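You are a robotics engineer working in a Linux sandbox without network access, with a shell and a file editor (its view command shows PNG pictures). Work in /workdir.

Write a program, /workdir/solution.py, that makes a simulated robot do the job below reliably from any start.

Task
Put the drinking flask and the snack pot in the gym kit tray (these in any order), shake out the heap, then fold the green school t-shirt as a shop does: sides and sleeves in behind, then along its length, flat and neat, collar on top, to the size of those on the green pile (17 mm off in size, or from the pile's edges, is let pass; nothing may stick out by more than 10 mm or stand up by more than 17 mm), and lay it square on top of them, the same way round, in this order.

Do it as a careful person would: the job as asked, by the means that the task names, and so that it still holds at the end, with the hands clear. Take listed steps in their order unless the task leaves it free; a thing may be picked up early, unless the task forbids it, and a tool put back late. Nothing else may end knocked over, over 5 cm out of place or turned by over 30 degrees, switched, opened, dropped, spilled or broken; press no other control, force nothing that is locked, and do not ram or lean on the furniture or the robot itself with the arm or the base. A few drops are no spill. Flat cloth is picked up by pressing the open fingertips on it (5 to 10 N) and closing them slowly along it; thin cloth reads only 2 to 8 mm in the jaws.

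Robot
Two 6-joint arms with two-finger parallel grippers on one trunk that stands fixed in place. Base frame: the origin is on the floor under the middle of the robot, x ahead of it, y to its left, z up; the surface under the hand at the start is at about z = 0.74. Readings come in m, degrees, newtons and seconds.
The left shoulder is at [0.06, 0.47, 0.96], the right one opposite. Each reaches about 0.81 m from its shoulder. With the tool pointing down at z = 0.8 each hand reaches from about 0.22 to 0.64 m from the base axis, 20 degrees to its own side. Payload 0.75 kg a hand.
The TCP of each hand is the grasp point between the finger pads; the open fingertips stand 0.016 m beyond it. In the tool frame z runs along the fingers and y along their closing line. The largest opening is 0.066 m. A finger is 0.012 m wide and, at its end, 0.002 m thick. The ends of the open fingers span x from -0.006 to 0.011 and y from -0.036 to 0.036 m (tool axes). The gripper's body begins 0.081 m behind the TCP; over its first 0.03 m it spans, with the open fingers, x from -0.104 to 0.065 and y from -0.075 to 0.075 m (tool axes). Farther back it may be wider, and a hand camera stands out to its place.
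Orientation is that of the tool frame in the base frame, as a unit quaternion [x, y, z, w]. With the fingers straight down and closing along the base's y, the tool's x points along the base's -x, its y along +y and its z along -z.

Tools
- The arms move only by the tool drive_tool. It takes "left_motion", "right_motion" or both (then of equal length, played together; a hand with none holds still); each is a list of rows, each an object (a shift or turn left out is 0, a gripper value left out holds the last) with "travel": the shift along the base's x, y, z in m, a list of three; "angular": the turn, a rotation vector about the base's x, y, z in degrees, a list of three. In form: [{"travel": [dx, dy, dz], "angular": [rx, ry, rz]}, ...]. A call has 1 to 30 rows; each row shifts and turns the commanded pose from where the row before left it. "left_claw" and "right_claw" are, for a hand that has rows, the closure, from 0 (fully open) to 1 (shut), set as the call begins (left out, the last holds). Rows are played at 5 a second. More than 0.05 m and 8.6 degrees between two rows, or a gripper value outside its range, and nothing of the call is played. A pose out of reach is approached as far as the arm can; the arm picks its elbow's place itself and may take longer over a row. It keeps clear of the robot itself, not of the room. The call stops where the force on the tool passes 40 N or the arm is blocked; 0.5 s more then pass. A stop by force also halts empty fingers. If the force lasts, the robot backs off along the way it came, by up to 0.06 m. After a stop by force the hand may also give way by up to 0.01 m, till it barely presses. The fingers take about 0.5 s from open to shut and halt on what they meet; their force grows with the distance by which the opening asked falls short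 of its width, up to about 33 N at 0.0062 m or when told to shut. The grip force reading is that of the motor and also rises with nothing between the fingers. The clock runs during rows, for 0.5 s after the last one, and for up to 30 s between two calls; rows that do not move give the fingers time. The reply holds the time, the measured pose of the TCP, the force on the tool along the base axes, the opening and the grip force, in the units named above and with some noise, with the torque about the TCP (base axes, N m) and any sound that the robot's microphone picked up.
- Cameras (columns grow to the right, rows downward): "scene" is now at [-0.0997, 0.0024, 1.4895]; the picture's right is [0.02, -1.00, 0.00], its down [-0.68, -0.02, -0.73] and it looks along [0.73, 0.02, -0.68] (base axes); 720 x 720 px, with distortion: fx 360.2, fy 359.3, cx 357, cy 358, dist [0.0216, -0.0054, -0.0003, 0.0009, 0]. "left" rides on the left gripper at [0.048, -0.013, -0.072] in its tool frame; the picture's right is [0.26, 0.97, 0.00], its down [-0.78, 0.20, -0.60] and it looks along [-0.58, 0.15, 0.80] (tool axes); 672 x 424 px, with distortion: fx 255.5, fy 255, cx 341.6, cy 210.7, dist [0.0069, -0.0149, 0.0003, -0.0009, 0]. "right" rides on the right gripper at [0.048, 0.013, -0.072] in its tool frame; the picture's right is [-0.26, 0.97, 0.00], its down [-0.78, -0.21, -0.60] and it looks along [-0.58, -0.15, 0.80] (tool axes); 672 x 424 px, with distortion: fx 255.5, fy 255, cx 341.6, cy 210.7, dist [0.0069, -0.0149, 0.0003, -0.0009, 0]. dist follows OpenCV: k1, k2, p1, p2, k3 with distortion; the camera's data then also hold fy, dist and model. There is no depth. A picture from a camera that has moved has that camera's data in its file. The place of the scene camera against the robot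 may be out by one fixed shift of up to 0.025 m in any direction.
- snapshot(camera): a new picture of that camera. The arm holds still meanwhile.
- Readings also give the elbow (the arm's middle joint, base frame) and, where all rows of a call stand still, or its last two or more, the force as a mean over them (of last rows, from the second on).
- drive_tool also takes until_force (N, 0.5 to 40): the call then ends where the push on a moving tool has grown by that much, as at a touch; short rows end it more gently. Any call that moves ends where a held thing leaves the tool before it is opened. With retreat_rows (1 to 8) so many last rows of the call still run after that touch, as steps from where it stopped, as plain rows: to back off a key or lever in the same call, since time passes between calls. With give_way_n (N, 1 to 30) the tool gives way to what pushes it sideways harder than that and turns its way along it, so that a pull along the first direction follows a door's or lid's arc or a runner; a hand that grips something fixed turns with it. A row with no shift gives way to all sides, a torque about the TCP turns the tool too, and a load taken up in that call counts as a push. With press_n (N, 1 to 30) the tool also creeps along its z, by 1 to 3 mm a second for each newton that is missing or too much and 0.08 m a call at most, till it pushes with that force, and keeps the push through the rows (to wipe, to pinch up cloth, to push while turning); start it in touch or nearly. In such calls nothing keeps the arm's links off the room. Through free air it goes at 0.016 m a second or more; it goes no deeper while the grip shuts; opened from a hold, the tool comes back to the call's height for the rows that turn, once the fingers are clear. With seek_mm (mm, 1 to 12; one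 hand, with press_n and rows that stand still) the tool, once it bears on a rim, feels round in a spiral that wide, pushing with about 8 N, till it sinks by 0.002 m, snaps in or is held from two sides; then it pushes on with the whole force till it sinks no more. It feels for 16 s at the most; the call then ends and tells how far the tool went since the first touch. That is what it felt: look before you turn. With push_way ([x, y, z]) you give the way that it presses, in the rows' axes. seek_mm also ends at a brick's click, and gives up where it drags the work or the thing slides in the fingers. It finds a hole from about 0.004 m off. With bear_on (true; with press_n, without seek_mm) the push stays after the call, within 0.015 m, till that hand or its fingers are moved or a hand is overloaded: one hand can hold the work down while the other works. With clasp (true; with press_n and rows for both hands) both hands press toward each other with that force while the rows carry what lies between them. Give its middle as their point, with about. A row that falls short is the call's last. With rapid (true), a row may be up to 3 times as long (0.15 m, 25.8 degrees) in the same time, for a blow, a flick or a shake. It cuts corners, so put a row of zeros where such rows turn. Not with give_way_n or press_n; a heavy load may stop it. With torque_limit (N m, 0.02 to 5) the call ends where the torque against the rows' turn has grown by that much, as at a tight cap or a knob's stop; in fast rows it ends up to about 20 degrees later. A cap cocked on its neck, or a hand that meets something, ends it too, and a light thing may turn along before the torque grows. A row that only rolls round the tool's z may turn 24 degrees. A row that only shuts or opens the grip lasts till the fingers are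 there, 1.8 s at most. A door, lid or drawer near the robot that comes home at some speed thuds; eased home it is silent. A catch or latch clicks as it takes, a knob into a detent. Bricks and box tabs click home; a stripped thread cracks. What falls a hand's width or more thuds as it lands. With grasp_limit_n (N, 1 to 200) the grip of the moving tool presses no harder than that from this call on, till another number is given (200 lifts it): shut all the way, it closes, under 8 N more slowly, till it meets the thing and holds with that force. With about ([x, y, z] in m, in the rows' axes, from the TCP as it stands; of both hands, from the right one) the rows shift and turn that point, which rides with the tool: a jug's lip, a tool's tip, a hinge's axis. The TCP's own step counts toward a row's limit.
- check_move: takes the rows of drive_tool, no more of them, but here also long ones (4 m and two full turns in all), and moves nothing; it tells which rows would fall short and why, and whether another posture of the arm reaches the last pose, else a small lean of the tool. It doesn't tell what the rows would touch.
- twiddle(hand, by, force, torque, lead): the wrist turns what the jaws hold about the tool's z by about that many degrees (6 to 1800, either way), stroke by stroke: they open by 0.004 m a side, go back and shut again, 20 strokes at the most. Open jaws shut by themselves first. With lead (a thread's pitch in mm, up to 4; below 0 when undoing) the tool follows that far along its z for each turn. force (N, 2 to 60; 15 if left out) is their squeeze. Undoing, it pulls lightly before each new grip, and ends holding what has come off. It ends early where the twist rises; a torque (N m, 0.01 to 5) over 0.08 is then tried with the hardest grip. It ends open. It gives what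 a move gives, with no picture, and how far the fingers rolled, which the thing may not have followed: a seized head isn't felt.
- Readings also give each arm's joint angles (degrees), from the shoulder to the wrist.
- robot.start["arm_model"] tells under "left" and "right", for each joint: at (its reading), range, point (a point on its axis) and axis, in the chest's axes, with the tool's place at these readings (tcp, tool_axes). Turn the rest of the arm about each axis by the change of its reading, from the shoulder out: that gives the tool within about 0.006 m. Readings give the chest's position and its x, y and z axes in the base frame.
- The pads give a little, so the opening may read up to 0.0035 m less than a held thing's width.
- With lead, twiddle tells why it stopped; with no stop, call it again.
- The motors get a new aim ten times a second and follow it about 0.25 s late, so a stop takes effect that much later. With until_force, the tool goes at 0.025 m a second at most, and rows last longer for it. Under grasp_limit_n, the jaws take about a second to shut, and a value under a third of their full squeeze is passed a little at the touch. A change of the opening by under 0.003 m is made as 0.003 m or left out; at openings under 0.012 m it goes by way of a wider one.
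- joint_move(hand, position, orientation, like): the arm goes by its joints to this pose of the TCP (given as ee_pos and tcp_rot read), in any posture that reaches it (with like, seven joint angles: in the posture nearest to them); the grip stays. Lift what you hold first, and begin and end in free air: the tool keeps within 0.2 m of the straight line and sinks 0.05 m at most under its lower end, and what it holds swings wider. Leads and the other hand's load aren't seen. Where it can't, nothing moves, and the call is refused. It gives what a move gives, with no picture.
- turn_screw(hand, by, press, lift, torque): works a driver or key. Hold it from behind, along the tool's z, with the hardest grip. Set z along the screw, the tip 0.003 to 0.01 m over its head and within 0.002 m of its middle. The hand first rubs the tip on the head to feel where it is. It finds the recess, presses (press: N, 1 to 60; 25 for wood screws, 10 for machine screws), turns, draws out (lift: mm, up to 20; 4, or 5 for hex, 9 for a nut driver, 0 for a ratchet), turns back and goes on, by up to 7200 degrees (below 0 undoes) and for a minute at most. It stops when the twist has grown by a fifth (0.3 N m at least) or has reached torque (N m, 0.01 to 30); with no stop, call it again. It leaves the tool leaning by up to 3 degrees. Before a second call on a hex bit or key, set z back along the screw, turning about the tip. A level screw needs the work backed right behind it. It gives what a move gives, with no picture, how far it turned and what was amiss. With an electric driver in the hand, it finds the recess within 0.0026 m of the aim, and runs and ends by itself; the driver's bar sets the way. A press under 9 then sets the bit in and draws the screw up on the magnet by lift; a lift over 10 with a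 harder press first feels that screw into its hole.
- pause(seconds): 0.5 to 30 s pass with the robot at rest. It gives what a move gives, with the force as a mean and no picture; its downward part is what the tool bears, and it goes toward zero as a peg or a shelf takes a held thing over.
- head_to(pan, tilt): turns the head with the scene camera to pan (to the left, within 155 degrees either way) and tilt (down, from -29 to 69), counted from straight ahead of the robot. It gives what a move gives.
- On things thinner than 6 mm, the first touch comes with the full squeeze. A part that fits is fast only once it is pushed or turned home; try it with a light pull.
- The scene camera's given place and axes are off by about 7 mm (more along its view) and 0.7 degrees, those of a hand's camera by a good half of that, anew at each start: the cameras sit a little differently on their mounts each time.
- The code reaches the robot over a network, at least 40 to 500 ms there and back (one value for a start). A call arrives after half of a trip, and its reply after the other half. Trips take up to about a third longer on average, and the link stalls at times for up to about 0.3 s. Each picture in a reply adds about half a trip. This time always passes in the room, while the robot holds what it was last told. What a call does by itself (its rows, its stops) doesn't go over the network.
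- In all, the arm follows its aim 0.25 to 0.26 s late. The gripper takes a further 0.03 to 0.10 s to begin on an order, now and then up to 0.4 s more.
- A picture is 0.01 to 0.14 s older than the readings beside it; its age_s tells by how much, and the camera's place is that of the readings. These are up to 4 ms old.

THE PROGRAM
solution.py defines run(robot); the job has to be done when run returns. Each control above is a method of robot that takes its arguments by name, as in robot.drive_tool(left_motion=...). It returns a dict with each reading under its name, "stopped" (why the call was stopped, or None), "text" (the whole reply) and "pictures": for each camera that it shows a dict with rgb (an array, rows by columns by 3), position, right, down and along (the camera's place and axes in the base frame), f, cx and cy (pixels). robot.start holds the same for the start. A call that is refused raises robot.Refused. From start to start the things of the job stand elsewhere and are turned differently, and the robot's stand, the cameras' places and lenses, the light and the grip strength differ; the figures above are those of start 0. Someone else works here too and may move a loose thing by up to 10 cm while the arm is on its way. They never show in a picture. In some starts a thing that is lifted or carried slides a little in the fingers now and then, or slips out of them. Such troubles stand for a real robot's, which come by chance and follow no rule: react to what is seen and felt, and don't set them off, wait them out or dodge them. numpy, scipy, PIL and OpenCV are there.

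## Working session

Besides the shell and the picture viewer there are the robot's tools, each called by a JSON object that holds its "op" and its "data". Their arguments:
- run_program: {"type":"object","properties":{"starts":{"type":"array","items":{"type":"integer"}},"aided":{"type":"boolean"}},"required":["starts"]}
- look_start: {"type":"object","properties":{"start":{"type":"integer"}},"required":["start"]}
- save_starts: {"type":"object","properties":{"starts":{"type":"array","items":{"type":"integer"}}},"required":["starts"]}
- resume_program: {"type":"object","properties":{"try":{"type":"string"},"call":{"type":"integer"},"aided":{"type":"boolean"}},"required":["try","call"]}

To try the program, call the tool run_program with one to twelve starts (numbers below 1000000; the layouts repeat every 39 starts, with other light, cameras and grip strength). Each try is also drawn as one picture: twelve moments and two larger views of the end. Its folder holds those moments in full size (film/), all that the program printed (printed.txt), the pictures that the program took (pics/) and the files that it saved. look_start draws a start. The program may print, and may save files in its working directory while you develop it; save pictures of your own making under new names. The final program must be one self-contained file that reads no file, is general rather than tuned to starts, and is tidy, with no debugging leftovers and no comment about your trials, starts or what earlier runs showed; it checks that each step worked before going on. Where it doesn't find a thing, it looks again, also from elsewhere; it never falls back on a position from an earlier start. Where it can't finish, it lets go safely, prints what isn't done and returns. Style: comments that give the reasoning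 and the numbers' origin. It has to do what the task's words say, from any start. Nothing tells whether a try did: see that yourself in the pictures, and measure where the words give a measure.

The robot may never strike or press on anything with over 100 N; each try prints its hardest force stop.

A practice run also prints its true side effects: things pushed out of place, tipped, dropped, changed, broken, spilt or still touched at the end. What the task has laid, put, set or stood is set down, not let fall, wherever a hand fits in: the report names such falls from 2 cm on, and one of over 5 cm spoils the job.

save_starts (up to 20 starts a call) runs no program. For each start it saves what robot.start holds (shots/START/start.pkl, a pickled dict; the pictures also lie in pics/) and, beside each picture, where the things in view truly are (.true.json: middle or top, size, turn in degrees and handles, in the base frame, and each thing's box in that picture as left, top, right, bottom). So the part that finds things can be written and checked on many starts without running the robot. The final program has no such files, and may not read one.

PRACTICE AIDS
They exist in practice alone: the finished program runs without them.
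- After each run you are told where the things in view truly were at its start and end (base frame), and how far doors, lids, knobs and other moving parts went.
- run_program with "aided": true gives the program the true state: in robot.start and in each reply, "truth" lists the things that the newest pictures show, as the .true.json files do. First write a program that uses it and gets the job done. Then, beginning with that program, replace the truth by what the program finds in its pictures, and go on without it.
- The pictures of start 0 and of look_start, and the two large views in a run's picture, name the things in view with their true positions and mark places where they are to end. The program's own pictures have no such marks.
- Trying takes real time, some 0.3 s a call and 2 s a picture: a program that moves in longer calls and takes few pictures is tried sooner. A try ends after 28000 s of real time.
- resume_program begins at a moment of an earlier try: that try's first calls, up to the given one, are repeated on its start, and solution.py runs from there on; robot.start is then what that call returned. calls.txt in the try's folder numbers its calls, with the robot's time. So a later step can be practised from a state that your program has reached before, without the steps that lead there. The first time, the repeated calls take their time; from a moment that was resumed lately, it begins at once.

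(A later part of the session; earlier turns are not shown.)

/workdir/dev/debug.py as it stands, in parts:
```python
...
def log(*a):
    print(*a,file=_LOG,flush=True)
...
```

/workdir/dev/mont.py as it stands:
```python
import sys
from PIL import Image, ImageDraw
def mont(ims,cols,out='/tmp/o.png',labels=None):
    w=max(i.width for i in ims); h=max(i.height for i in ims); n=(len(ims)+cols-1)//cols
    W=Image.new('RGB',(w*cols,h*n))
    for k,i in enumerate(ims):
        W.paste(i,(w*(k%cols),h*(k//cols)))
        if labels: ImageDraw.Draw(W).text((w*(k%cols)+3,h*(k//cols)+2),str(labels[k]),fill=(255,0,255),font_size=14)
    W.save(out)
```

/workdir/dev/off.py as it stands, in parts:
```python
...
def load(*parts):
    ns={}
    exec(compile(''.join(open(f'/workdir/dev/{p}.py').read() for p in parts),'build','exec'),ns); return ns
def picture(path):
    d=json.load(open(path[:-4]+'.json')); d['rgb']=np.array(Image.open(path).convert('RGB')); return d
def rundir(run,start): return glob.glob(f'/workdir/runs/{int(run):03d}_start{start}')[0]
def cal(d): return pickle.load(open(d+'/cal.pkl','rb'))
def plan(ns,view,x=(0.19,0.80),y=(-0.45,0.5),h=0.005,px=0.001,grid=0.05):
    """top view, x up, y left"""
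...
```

```bash
cd /workdir; cat > dev/sheet.py <<'E'
"""sheet.py RUN start[,start..] fromRegex [cols] : montage of the scene pictures logged after the regex"""
import sys,re; sys.path.insert(0,'/workdir/dev')
from off import *
run=sys.argv[1]; ims=[];L=[]; cols=int(sys.argv[4]) if len(sys.argv)>4 else 5
for s in sys.argv[2].split(','):
    d=rundir(run,s); t=open(d+'/log.txt').read(); m=re.search(sys.argv[3],t); t=t[m.start():] if m else ''
    fs=re.findall(r'pic (\d+_scene.png)',t)
    for f in fs:
        ims.append(Image.open(d+'/pics/'+f).crop((110,190,590,505)).resize((320,210),Image.LANCZOS)); L.append(f'{s} {f[:3]}')
    while len(ims)%cols: ims.append(Image.new('RGB',(320,210))); L.append('')
mont(ims,cols,'/tmp/o.png',L)
E
python3 dev/sheet.py 12 39,42,43,58 ONE 5
```

```text
(no output)
```

View /tmp/o.png

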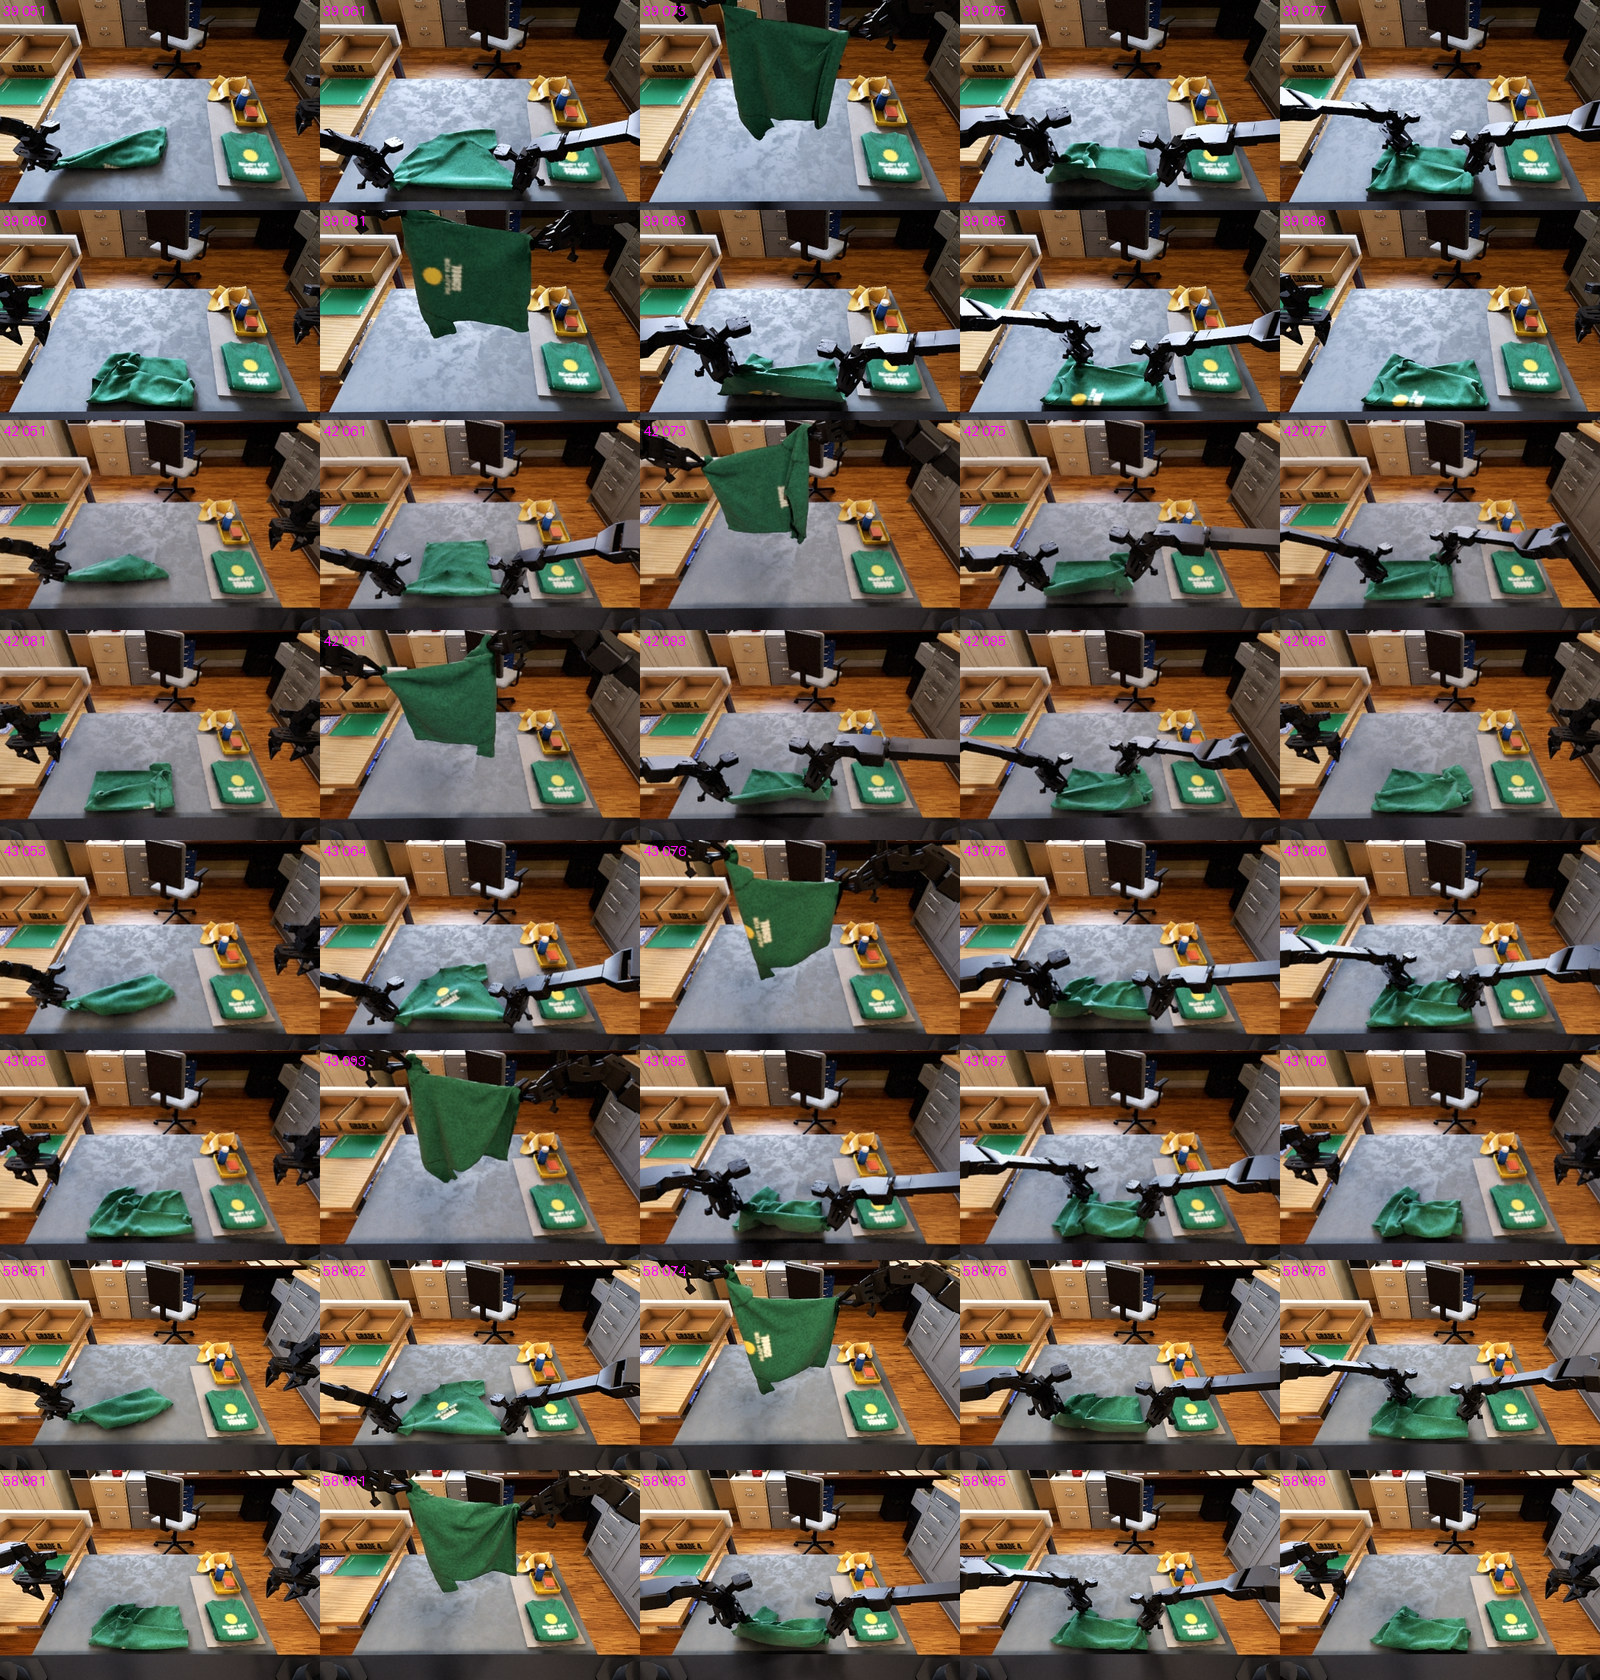

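```bash
cd /workdir; sed -n '/ONE/,/SIDE/p' runs/012_start43/log.txt | sed 's/  */ /g; s/\[ /[/g; s/ \]/]/g; s/ 0\./ ./g; s/\[0\./[./g; s/-0\./-./g; s/F=\[[^]]*\]//g' | cut -c1-170; cat > /tmp/m4.py <<'E'
import sys; sys.path.insert(0,'/workdir/dev')
from off import *
ns=load('motion','camera','things')
ims=[]
for s,k in ((43,64),(58,62),(39,61),(39,98),(42,81),(43,83)):
    d=rundir(12,s); v=ns['View'](picture(f'{d}/pics/{k:03d}_scene.png'),cal(d)[0])
    ims.append(plan(ns,v,(0.19,0.62),(-0.2,0.42),px=0.00125)[0])
mont(ims,3)
E
python3 /tmp/m4.py
```

```text
ONE [.386 .251]
[173| 49.5] pinch L [.392 .236 .779] e=[-3 0 9] l=1  w=42.0
[199| 50.7] pinch L [.392 .236 .745] e=[-6 2 7] l=2  w=42.0
[289| 52.5] pinch L [.394 .235 .741] e=[-3 0 3] l=1  w=41.8
[460| 58.1] pinch L [.397 .236 .741] e=[-1 1 2] l=1  w=3.8
[556| 61.5] draw_out L [.417 .074 1.296] e=[-1 -1 -4] l=65  w=3.6
[604| 63.9] shake L [.418 .073 1.295] e=[0 -2 -5] l=65  w=3.6
[724| 68.5] draw_out L [.318 .417 .773] e=[-2 -3 8] l=3  w=2.4
 pic 053_scene.png [[.378, .193, .741], [.392, -.053, .742], [.423, .009, .741], [.326, .413, .762]] [.423, .228, .742] open .38 top .788
strip .47
[839| 72.3] pinch R [.39 -.031 .774] e=[-3 -1 4] l=1  w=42.0
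[870| 73.5] pinch R [.39 -.033 .745] e=[-5 -5 0] l=1  w=42.0
[924| 75.4] pinch R [.393 -.029 .741] e=[-2 -1 -4] l=1  w=41.8
[1084| 81.0] pinch R [.396 -.029 .741] e=[1 -1 -4] l=1  w=4.3
[1153| 83.9] hang L [.417 .353 1.2] e=[-3 -1 0] l=52  w=2.4 R [.421 -.103 1.184] e=[1 7 -16] l=51  w=2.6
[1191| 86.1] shake L [.418 .353 1.2] e=[-2 -2 0] l=53  w=2.4 R [.417 -.108 1.197] e=[-3 2 -3] l=52  w=2.6
[1254| 89.3] lay_by_ends L [.259 .354 .768] e=[-1 -1 8] l=3  w=2.4 R [.26 -.112 .766] e=[0 -2 6] l=3  w=2.4
ENDS None
 pic 064_scene.png [[.419, .09, .742], [.249, -.126, .769], [.566, .004, .754], [.264, .349, .755]] [.492, .249, .742] open .69 top .779
corners [[.243, .302], [.267, -.072], [.306, -.088], [.563, -.003], [.53, .213], [.463, .295], [.263, .355]] [114. 130. 138. 107. 135. 129. 128.]
NEXT [.564 .005] left
[1277| 90.6] let_go L [.258 .353 .767] e=[-2 -1 7] l=3  w=29.5
[1326| 94.0] pinch L [.543 .012 .772] e=[-4 2 2] l=24  w=42.5
[1357| 95.9] pinch L [.547 .01 .746] e=[-4 1 0] l=24  w=41.5
[1398| 97.7] pinch L [.549 .008 .745] e=[-2 -2 -1] l=25  w=41.5
[1486|103.3] pinch L [.553 .009 .744] e=[2 0 -2] l=25  w=4.1
[1516|106.8] hang L [.422 .177 1.308] e=[2 -8 -12] l=65  w=4.1 R [.418 -.098 1.235] e=[-2 2 -5] l=57  w=2.4
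[1533|109.1] shake L [.42 .18 1.316] e=[0 -5 -4] l=66  w=4.1 R [.418 -.097 1.236] e=[-2 3 -4] l=57  w=2.4
[1540|110.1] lay_by_side L [.42 .18 1.317] e=[0 -5 -3] l=66  w=4.1 R [.418 -.097 1.236] e=[-2 3 -4] l=57  w=2.4
 pic 076_scene.png [[.466, -.088, .962], [.411, -.109, 1.224], [.42, .173, 1.341], [.405, .172, .862]] [.498, .195, 1.1] open .18 top 1.341
sun cells 0 451
[1566|113.2] lay_by_side L [.239 .183 .958] e=[-1 -2 -2] l=25  w=4.1 R [.254 -.102 .845] e=[-1 -2 -5] l=12  w=2.4
 pic 078_scene.png [[.441, -.079, .742], [.247, -.115, .842], [.241, .164, .971], [.435, .185, .746]] [.282, .296, .763] open .56 top .975
[1592|116.2] lay_by_side L [.402 .187 .76] e=[-8 2 0] l=2  w=4.1 R [.32 -.104 .756] e=[-5 -4 1] l=2  w=2.4
SIDE left False
```

View /tmp/o.png

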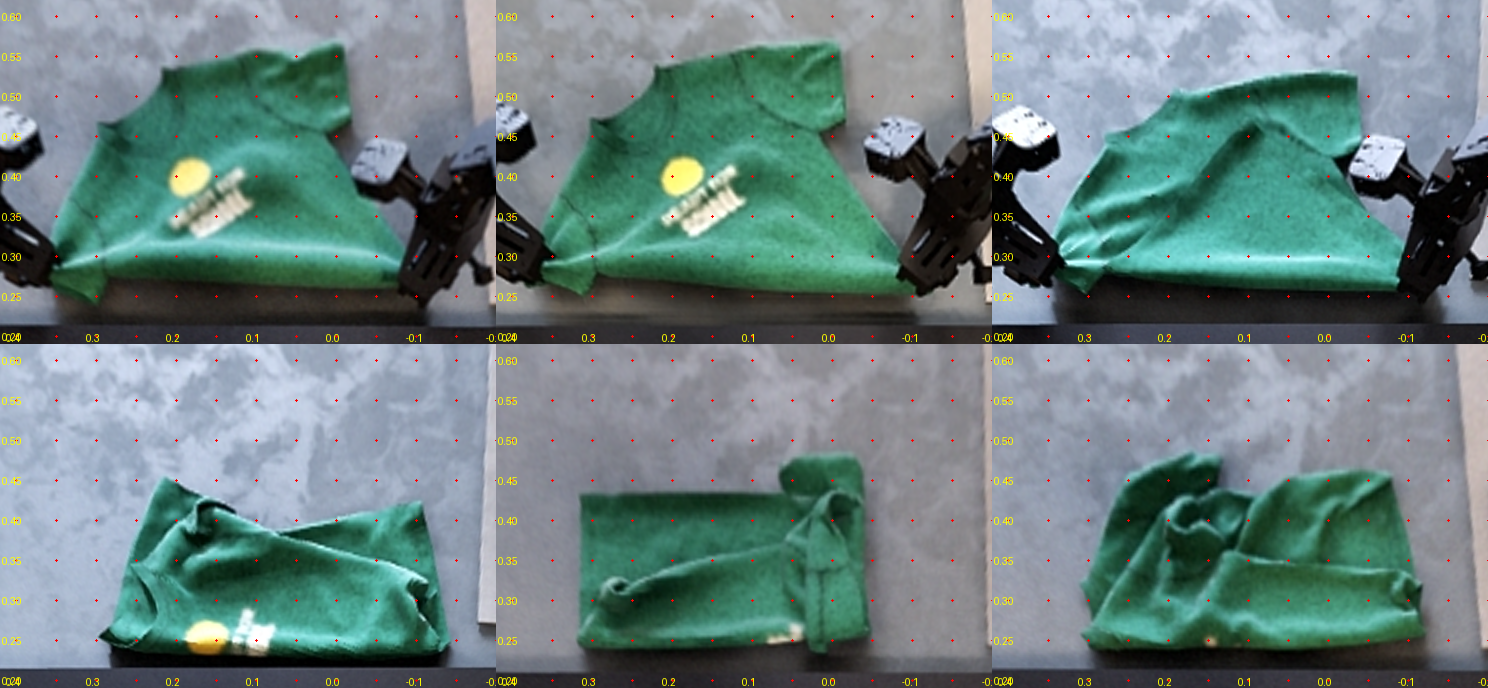

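```bash
cd /workdir; ls dev runs; wc -l dev/*.py; cat dev/motion.py
```

```text
dev:
bench.py
build.sh
cam.py
camera.py
cloth.py
debug.py
e2.py
e3.py
e4.py
e5.py
e6.py
e7.py
e8.py
fake.py
handle.py
lg.sh
lib0.py
mont.py
motion.py
off.py
sheet.py
stow.py
t_cal.py
t_col.py
t_th.py
things.py

runs:
003_start0
004_start0
004_start1
004_start3
005_start0
005_start1
005_start10
005_start11
005_start16
005_start3
005_start4
005_start5
005_start6
005_start7
005_start8
005_start9
006_start0
006_start11
006_start2
006_start4
006_start5
006_start8
007_start12
007_start13
007_start14
007_start15
007_start17
007_start18
007_start19
007_start20
007_start21
007_start22
007_start33
007_start35
008_start39
008_start40
008_start42
008_start43
008_start51
008_start53
008_start58
008_start74
009_start40
010_start39
011_start0
012_start39
012_start40
012_start42
012_start43
012_start58
012_start74
   85 dev/bench.py
   23 dev/cam.py
   97 dev/camera.py
   60 dev/cloth.py
   44 dev/debug.py
   24 dev/e2.py
   30 dev/e3.py
   15 dev/e4.py
    5 dev/e5.py
   54 dev/e6.py
   24 dev/e7.py
   85 dev/e8.py
   24 dev/fake.py
  100 dev/handle.py
  141 dev/lib0.py
    9 dev/mont.py
  198 dev/motion.py
   27 dev/off.py
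   11 dev/sheet.py
  120 dev/stow.py
   25 dev/t_cal.py
   29 dev/t_col.py
   22 dev/t_th.py
  106 dev/things.py
 1358 total
import math

import cv2
import numpy as np
from scipy import ndimage, optimize
from scipy.spatial.transform import Rotation

# ----------------------------------------------------------------------------------------------
# The arms
# ----------------------------------------------------------------------------------------------
HANDS = ("left", "right")
SIDE = {"left": 1.0, "right": -1.0}
SHOULDER = {hand: np.array([0.06, 0.47 * SIDE[hand], 0.96]) for hand in HANDS}
UPPER_ARM, FOREARM, WRIST_TO_TCP = 0.3059, 0.300, 0.200     # link lengths from arm_model
TCP_TO_TIP = 0.016
TABLE = 0.74
UP = np.array([0.0, 0.0, 1.0])
FINGERS_DOWN = Rotation.from_quat([0, 1, 0, 0])


class Trouble(Exception):
    """A step went wrong in a way that its caller has to deal with."""


def unit(v):
    return np.asarray(v, float) / max(np.linalg.norm(v), 1e-9)


def way(degrees):
    return np.array([math.cos(math.radians(degrees)), math.sin(math.radians(degrees))])


def bearing(v):
    return math.degrees(math.atan2(v[1], v[0]))


def wrap(degrees, period=360.0):
    return (degrees + period / 2) % period - period / 2


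def at(xy, height):
    """The point so high above the table."""
    return np.array([xy[0], xy[1], TABLE + height])


def leaning(lean, towards):
    """The turn that swings hanging fingers by `lean` degrees towards that bearing."""
    return Rotation.from_rotvec([*(way(towards - 90) * lean), 0], degrees=True)


def tool(yaw=0.0, lean=0.0, towards=None):
    """Fingers down, closing across the bearing `yaw`, then leant (by default towards `yaw`)."""
    return (leaning(lean, yaw if towards is None else towards)
            * Rotation.from_euler("z", yaw, degrees=True) * FINGERS_DOWN)


def yaw_of(turn):
    return bearing(turn.apply((0, 1, 0))) - 90


def outwards(hand, point):
    return bearing(np.asarray(point)[:2] - SHOULDER[hand][:2])


def reachable(hand, tip, turn):
    """Inverse kinematics, keeping off the joints' ends and the two singular postures."""
    axes = turn.as_matrix()
    wrist = tip - axes[:, 2] * (WRIST_TO_TCP + TCP_TO_TIP) - SHOULDER[hand]
    span = np.linalg.norm(wrist)
    # Close to full stretch (0.606 m) the joints' friction reads as tens of newtons at the tool.
    if not 0.2 < span < 0.588:
        return False
    rise = math.atan2(math.hypot(wrist[0], wrist[1]), wrist[2])
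    upper = rise - math.acos((UPPER_ARM ** 2 + span ** 2 - FOREARM ** 2) / (2 * UPPER_ARM * span))
    fore = rise + math.acos((FOREARM ** 2 + span ** 2 - UPPER_ARM ** 2) / (2 * FOREARM * span))
    forearm = Rotation.from_euler("ZY", [math.atan2(wrist[1], wrist[0]), fore])
    local = forearm.inv() * turn
    if local.apply(UP)[2] > math.cos(math.radians(14)):
        return False
    roll, pitch, spin = local.as_euler("ZYZ", degrees=True)
    # The upper arm stands 11.3 degrees ahead of the shoulder's reading, which ends at 70.
    return math.degrees(upper) - 11.3 < 68 and pitch < 122 and abs(roll) < 130 and abs(spin) < 168


def within_reach(hand, tip, turn):
    """`turn`, leant from or to the shoulder by as little as lets the arm get there; else None."""
    towards = outwards(hand, tip)
    for lean in sorted(range(-40, 111, 5), key=abs):
        if reachable(hand, tip, leaning(lean, towards) * turn):
            short = lean - 5 * np.sign(lean)
            while abs(lean - short) > 0.3:
                middle = (short + lean) / 2
                if reachable(hand, tip, leaning(middle, towards) * turn):
                    lean = middle
                else:
                    short = middle
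            return leaning(lean, towards) * turn
    return None


def blend(first, second, share):
    return Rotation.from_rotvec((second * first.inv()).as_rotvec() * share) * first


class Arms:
    """Moves the fingertips through way points. A way point is (tip, turn); None keeps either."""

    def __init__(self, robot):
        self.robot = robot
        self.reply = robot.start if "left_ee_pos" in robot.start else robot.pause(seconds=0.5)
        self.aim, self.wish = {}, {}
        self.offset = {hand: np.zeros(3) for hand in HANDS}     # from the readings to the truth
        for hand in HANDS:
            self.take_over(hand)

    def take_over(self, hand):
        """After a stop the robot's commanded pose is the measured one."""
        self.aim[hand] = (self.tip(hand), self.turn(hand))
        self.wish[hand] = self.turn(hand)

    def turn(self, hand):
        return Rotation.from_quat(self.reply[hand + "_tcp_rot"])

    def tip(self, hand):
        return self.reply[hand + "_ee_pos"] + self.offset[hand] + self.turn(hand).apply(UP) * TCP_TO_TIP

    def opening(self, hand):
        return self.reply[hand + "_width"]

    def plan(self, paths, speed, rows, rapid):
        """The poses of all rows, five a second; the hands pass their way points together."""
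        factor = 3 if rapid else 1
        longest, widest = min(speed * 0.2, 0.046 * factor), 8.4 * factor
        poses = {hand: [self.aim[hand]] for hand in paths}
        wish = {hand: self.wish[hand] for hand in paths}
        for leg in range(max(map(len, paths.values()))):
            ends = {}
            for hand, path in paths.items():
                tip, turn = path[leg] if leg < len(path) else (None, None)
                ends[hand] = (poses[hand][-1][0] if tip is None else np.asarray(tip, float),
                              wish[hand] if turn is None else turn)
            count = max(rows[leg] if leg < len(rows) else 1, *(
                math.ceil(np.linalg.norm(ends[hand][0] - poses[hand][-1][0]) / longest - 1e-6)
                for hand in paths))
            while True:
                steps = {hand: self.leg(hand, poses[hand][-1][0], wish[hand], *ends[hand], count)
                         for hand in paths}
                sharpest = max(math.degrees((b[1] * a[1].inv()).magnitude()) for hand in paths
                               for a, b in zip([poses[hand][-1]] + steps[hand], steps[hand]))
                if sharpest <= widest:
                    break
                count = math.ceil(count * min(sharpest / widest, 30) + 0.01)
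                if count > 120:
                    raise Trouble("no smooth way for the wrist")
            for hand in paths:
                poses[hand] += steps[hand]
                wish[hand] = ends[hand][1]
        return poses, wish

    def leg(self, hand, tip, turn, end_tip, end_turn, count):
        steps = []
        for share in np.arange(1, count + 1) / count:
            point = tip + (end_tip - tip) * share
            pose = within_reach(hand, point, blend(turn, end_turn, share))
            if pose is None:
                raise Trouble(f"the {hand} hand cannot reach {np.round(point, 3)}")
            steps.append((point, pose))
        return steps

    def move(self, paths, speed=0.23, rows=(), claw=None, **options):
        """Plays the paths ({hand: way points}); `rows` are the least rows for each leg.
        Returns why the robot stopped short, or None."""
        poses, wish = self.plan(paths, speed, rows, options.get("rapid", False))
        motions = {}
        for hand in paths:
            tcp = [tip - turn.apply(UP) * TCP_TO_TIP for tip, turn in poses[hand]]
            turns = [turn for _, turn in poses[hand]]
            motions[hand] = [
                {"travel": (tcp[i + 1] - tcp[i]).tolist(),
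                 "angular": (turns[i + 1] * turns[i].inv()).as_rotvec(degrees=True).tolist()}
                for i in range(len(tcp) - 1)]
            closure = claw.get(hand) if isinstance(claw, dict) else claw
            if closure is not None:
                options[hand + "_claw"] = closure
        for first in range(0, len(motions[hand]), 30):
            self.reply = self.robot.drive_tool(
                **{hand + "_motion": motions[hand][first:first + 30] for hand in paths}, **options)
            stop = self.reply["stopped"] or ("out of reach" if "out of reach" in self.reply["text"] else None)
            if stop:
                for hand in paths:
                    self.take_over(hand)
                return stop
        for hand in paths:
            self.aim[hand], self.wish[hand] = poses[hand][-1], wish[hand]
        return None

    def picture(self, camera):
        return self.robot.snapshot(camera=camera)["pictures"][camera]
```

```bash
cd /workdir; cat dev/bench.py dev/stow.py
```

```text
# ----------------------------------------------------------------------------------------------
# The robot at its table
# ----------------------------------------------------------------------------------------------
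PARK = {"left": at((0.33, 0.40), 0.22), "right": at((0.33, -0.42), 0.22)}   # hides nothing from the head
BOARD_SIDE = ((0.52, -0.28), 0.28)      # where the right hand can work: middle and radius
FOUND = 0.35                            # least outline fit; things in full view reach 0.5 to 0.9


class Bench(Arms):
    """The arms together with the head camera, which is calibrated on their own fingertips."""

    def __init__(self, robot):
        super().__init__(robot)
        self.fix, self.balance, self.hand_balance = np.zeros(6), np.ones(3), np.ones(3)

    def look(self):
        return View(self.picture("scene"), self.fix)

    def lag(self, hand):
        """How far the soft arm rests from its command."""
        return self.tip(hand) - self.aim[hand][0]

    def go(self, paths, **options):
        """A move that has to arrive."""
        stop = self.move(paths, **options)
        if stop:
            raise Trouble(f"a move was stopped: {stop}")

    def park(self, hands=HANDS):
        """Straight up off whatever is below, then aside."""
        self.go({hand: [(at(self.aim[hand][0], max(self.aim[hand][0][2] - TABLE, 0.14)), None),
                        (PARK[hand], tool())] for hand in hands}, claw=0)

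    def calibrate(self):
        """The head camera's data are out by up to 5 cm on the table. The fingertips, held just over
        its bare parts, near and far, tie the picture to the arms."""
        self.reply = self.robot.head_to(pan=0, tilt=45)
        stations = [{"left": (0.29, 0.37), "right": (0.28, -0.10)}, {"left": (0.56, 0.38), "right": (0.47, -0.12)}]
        facing = tool(0, -15)       # leant towards the head, the fingers are seen at full length
        shots = []
        for aside in (0, 0.02, -0.02):
            for station in stations:
                self.go({hand: [(at(self.aim[hand][0], max(self.aim[hand][0][2] - TABLE, 0.15)), None),
                                (at(np.add(xy, (-abs(aside), aside)), 0.15), facing),
                                (at(np.add(xy, (-abs(aside), aside)), 0.02), None)]
                         for hand, xy in station.items()}, claw=0)
                picture = self.picture("scene")
                shots += [(hand, View(picture), self.tip(hand), self.turn(hand), self.opening(hand)) for hand in HANDS]
            sightings = see_fingertips(shots)
            if len(sightings) >= 4:
                fix, offset, misses = fit_camera(picture, sightings)
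                if np.sum(misses < 2) >= 4:
                    self.fix, self.offset, self.balance = fix, offset, table_grey(View(picture, fix))
                    self.hand_balance = table_grey(View(self.picture("right")))
                    for hand in HANDS:
                        self.aim[hand] = (self.aim[hand][0] + offset[hand], self.aim[hand][1])
                    return
        raise Trouble("the head camera does not find the fingertips")

    def find(self, name, view=None, near=BOARD_SIDE, least=FOUND):
        """The pose of a solid thing. If it isn't seen, the arms make way and it is looked for again."""
        for attempt in range(3):
            pose, fit = locate(view or self.look(), self.balance, name, *near)
            if fit > least:
                return pose
            self.go({hand: [(self.aim[hand][0] + UP * 0.06, None), (PARK[hand] + UP * 0.08 * attempt, None)]
                     for hand in HANDS})
            view, near = None, BOARD_SIDE
        raise Trouble(f"the {name} is not to be seen")

    def see_from_hand(self, hand, colour, around):
        """Where the open or holding hand's own camera sees the middle of this colour, near the point
        `around` and on its level; None if it doesn't. The gap between the fingers, found in the same
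        picture, takes out the error of the camera's mount."""
        view, turn = View(self.picture(hand), np.r_[self.offset[hand], 0, 0, 0]), self.turn(hand)
        if self.opening(hand) > 0.06:
            across = np.linspace(-0.044, 0.044, 177)
            line = self.tip(hand) + turn.apply(np.c_[0 * across - FINGER_EDGE, across, 0 * across - 0.012])
            rise = ndimage.gaussian_filter1d(np.log(view.sample(view.rgb, line[None])[0].max(1) + 20.0), 2, order=1)
            view.place -= turn.apply((0, (across[np.argmax(rise[:45])] + across[132 + np.argmin(rise[132:])]) / 2, 0))
        ground = np.asarray(around) + np.c_[square(0.06, 0.002), np.zeros(61 * 61)]
        weights = view.sample(likeness(view, self.hand_balance, *colour), ground[None])[0]
        return weights @ ground / weights.sum() if weights.sum() > 60 else None


# ----------------------------------------------------------------------------------------------
# The flask and the pot go in the tray
# ----------------------------------------------------------------------------------------------
# For each thing: its width in the jaws, the height of the grip, the height of its colour's top, and
# its place in the tray (ahead, left). So staggered, the two leave room for the open fingers and
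# neither hides the other from the head.
STOWED = {"pot": (POT_WIDE, 0.024, POT_TALL, (-0.024, -0.008)),
          "flask": (FLASK_WIDE, 0.052, FLASK_BLUE, (0.036, 0.024))}
STOW_LEAN = 22          # lifts the far side of the gripper's body over the flask
OVER_ALL = 0.15         # fingertips this high clear the flask and hide nothing below from the head
CARRY = 0.045           # clears the tray's wall, and is less than a harmful fall
RISING_LAG = 0.017      # a rising arm comes to rest about this much below its command
GLIMPSED = 0.15         # least outline fit of a thing that is tipped or half hidden


def turned(offset, yaw):
    return offset[0] * way(yaw) + offset[1] * way(yaw + 90)


def in_tray(pose, tray):
    ahead, left = turned(pose[:2] - tray[:2], -tray[2])
    return abs(ahead) < TRAY_LONG / 2 and abs(left) < TRAY_WIDE / 2


def stow(bench, hand="right"):
    """Ends only when both are seen in the tray, with the hand away."""
    for attempt in range(8):
        bench.park()
        view = bench.look()
        tray = bench.find("tray", view)
        poses = {name: bench.find(name, view, least=GLIMPSED) for name in STOWED}
        left_out = [name for name in STOWED if not in_tray(poses[name], tray)]
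        if not left_out:
            return
        for name in left_out:
            taken = take(bench, hand, name, poses[name])
            if taken:
                set_down(bench, hand, name, *taken)
            back = bench.tip(hand) - bench.turn(hand).apply(UP) * 0.08
            bench.go({hand: [(back, None), (at(back, OVER_ALL + RISING_LAG), None)]}, claw=None if taken else 0)
            if not taken:
                break
    raise Trouble("the flask and the pot are not both in the tray")


def take(bench, hand, name, pose):
    """Grips the thing and returns its pose and the tray's, or None. Both are looked for once more
    from above the thing, as someone may have moved them."""
    width, grip_height, top, _ = STOWED[name]
    for attempt in range(4):
        yaw = outwards(hand, pose) if name == "flask" else pose[2]
        turn = within_reach(hand, at(pose, 0.06), tool(yaw, STOW_LEAN))
        if turn is None:
            raise Trouble(f"the {name} is out of reach")
        along, across = turn.apply(UP), turn.apply((0, 1, 0))
        tip = at(pose, BOARD + grip_height) + along * TCP_TO_TIP
        above = tip + along * (TABLE + OVER_ALL - tip[2]) / along[2]
        bench.go({hand: [(above, turn)]}, claw=0)
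        view = bench.look()
        before, pose, tray = pose, bench.find(name, view, least=GLIMPSED), bench.find("tray", view)
        if (np.linalg.norm(pose[:2] - before[:2]) < 0.012 and np.allclose(bench.aim[hand][0], above)
                and (name == "flask" or abs(wrap(pose[2] - yaw, 180)) < 10)):
            break
    else:
        return None
    tip[:2] += pose[:2] - before[:2]
    # The fingers pass the thing by 8 mm a side, so the hand's camera lines them up from just above it.
    close = tip + along * (TABLE + BOARD + top + 0.018 - tip[2]) / along[2]
    if bench.move({hand: [(close - bench.lag(hand) * (1, 1, 0), None)]}, speed=0.15):
        return None
    seen = bench.see_from_hand(hand, SHAPES[name][0], at(pose, BOARD + top - (0.02 if name == "flask" else 0)))
    if seen is None:
        return None
    log('   hand sees',np.round((seen-at(pose,0))[:2]*1000,1),'lateral',round((seen - tip) @ across*1000,1))
    tip += across * ((seen - tip) @ across)
    aside = across * ((tip - bench.tip(hand)) @ across)
    stop = bench.move({hand: [(bench.aim[hand][0] + aside, None), (tip - bench.lag(hand) * (1, 1, 0), None)]}, speed=0.08)
    off = bench.tip(hand) - tip
    if stop or off[2] > 0.012 or abs(off @ across) > 0.008:       # a finger has landed on it
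        return None
    bench.go({hand: [(None, None)]}, claw=1)
    return (pose, tray) if abs(bench.opening(hand) - width) < 0.007 else None


def set_down(bench, hand, name, pose, tray):
    """Carries the held thing low over the wall and stands it in its place."""
    width, _, top, place = STOWED[name]
    gripped, turn = bench.tip(hand), bench.aim[hand][1]
    if bench.move({hand: [(gripped + UP * (CARRY + RISING_LAG), None)]}, speed=0.12):
        return
    high = gripped[2] + CARRY - bench.lag(hand)[2]
    for attempt in range(3):
        if name == "pot":
            turn = Rotation.from_euler("z", tray[2] - yaw_of(turn), degrees=True) * turn
        spot = tray[:2] + turned(place, tray[2]) + gripped[:2] - pose[:2]
        if bench.move({hand: [(np.r_[bench.aim[hand][0][:2], high], None), (np.r_[spot, high], turn)]}, speed=0.12):
            return
        # The hand hides much of the tray now, so only a clear sight of it elsewhere counts.
        seen, fit = locate(bench.look(), bench.balance, "tray", tray, 0.13)
        if fit < FOUND or np.linalg.norm(seen[:2] - tray[:2]) < 0.012:
            break
        tray = seen
    if name == "pot":                   # slid along the fingers, it would come down on the wall
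        expected = at(pose, BOARD + top) + bench.tip(hand) - gripped
        seen = bench.see_from_hand(hand, ORANGE, expected)
        log('   held', seen is not None and np.round((seen-expected)*1000,1))
        if seen is not None and np.linalg.norm(seen - expected) > 0.015:
            spot -= (seen - expected)[:2]
    floor = np.r_[spot, gripped[2] + TRAY_FLOOR - 0.003] - bench.lag(hand) * (1, 1, 0)
    for attempt in range(3):
        # The arm lags as it sinks, so it is sent on by what is missing, till the floor stops it.
        if bench.move({hand: [(np.r_[floor[:2], bench.aim[hand][0][2]], None), (floor, None)]}, speed=0.08):
            return
        missing = bench.tip(hand)[2] - gripped[2] - TRAY_FLOOR
        if missing < 0.003:
            break
        floor = floor - UP * min(missing, 0.006)
    bench.go({hand: [(None, None)]}, claw=1 - (width + 0.013) / 0.066)
```

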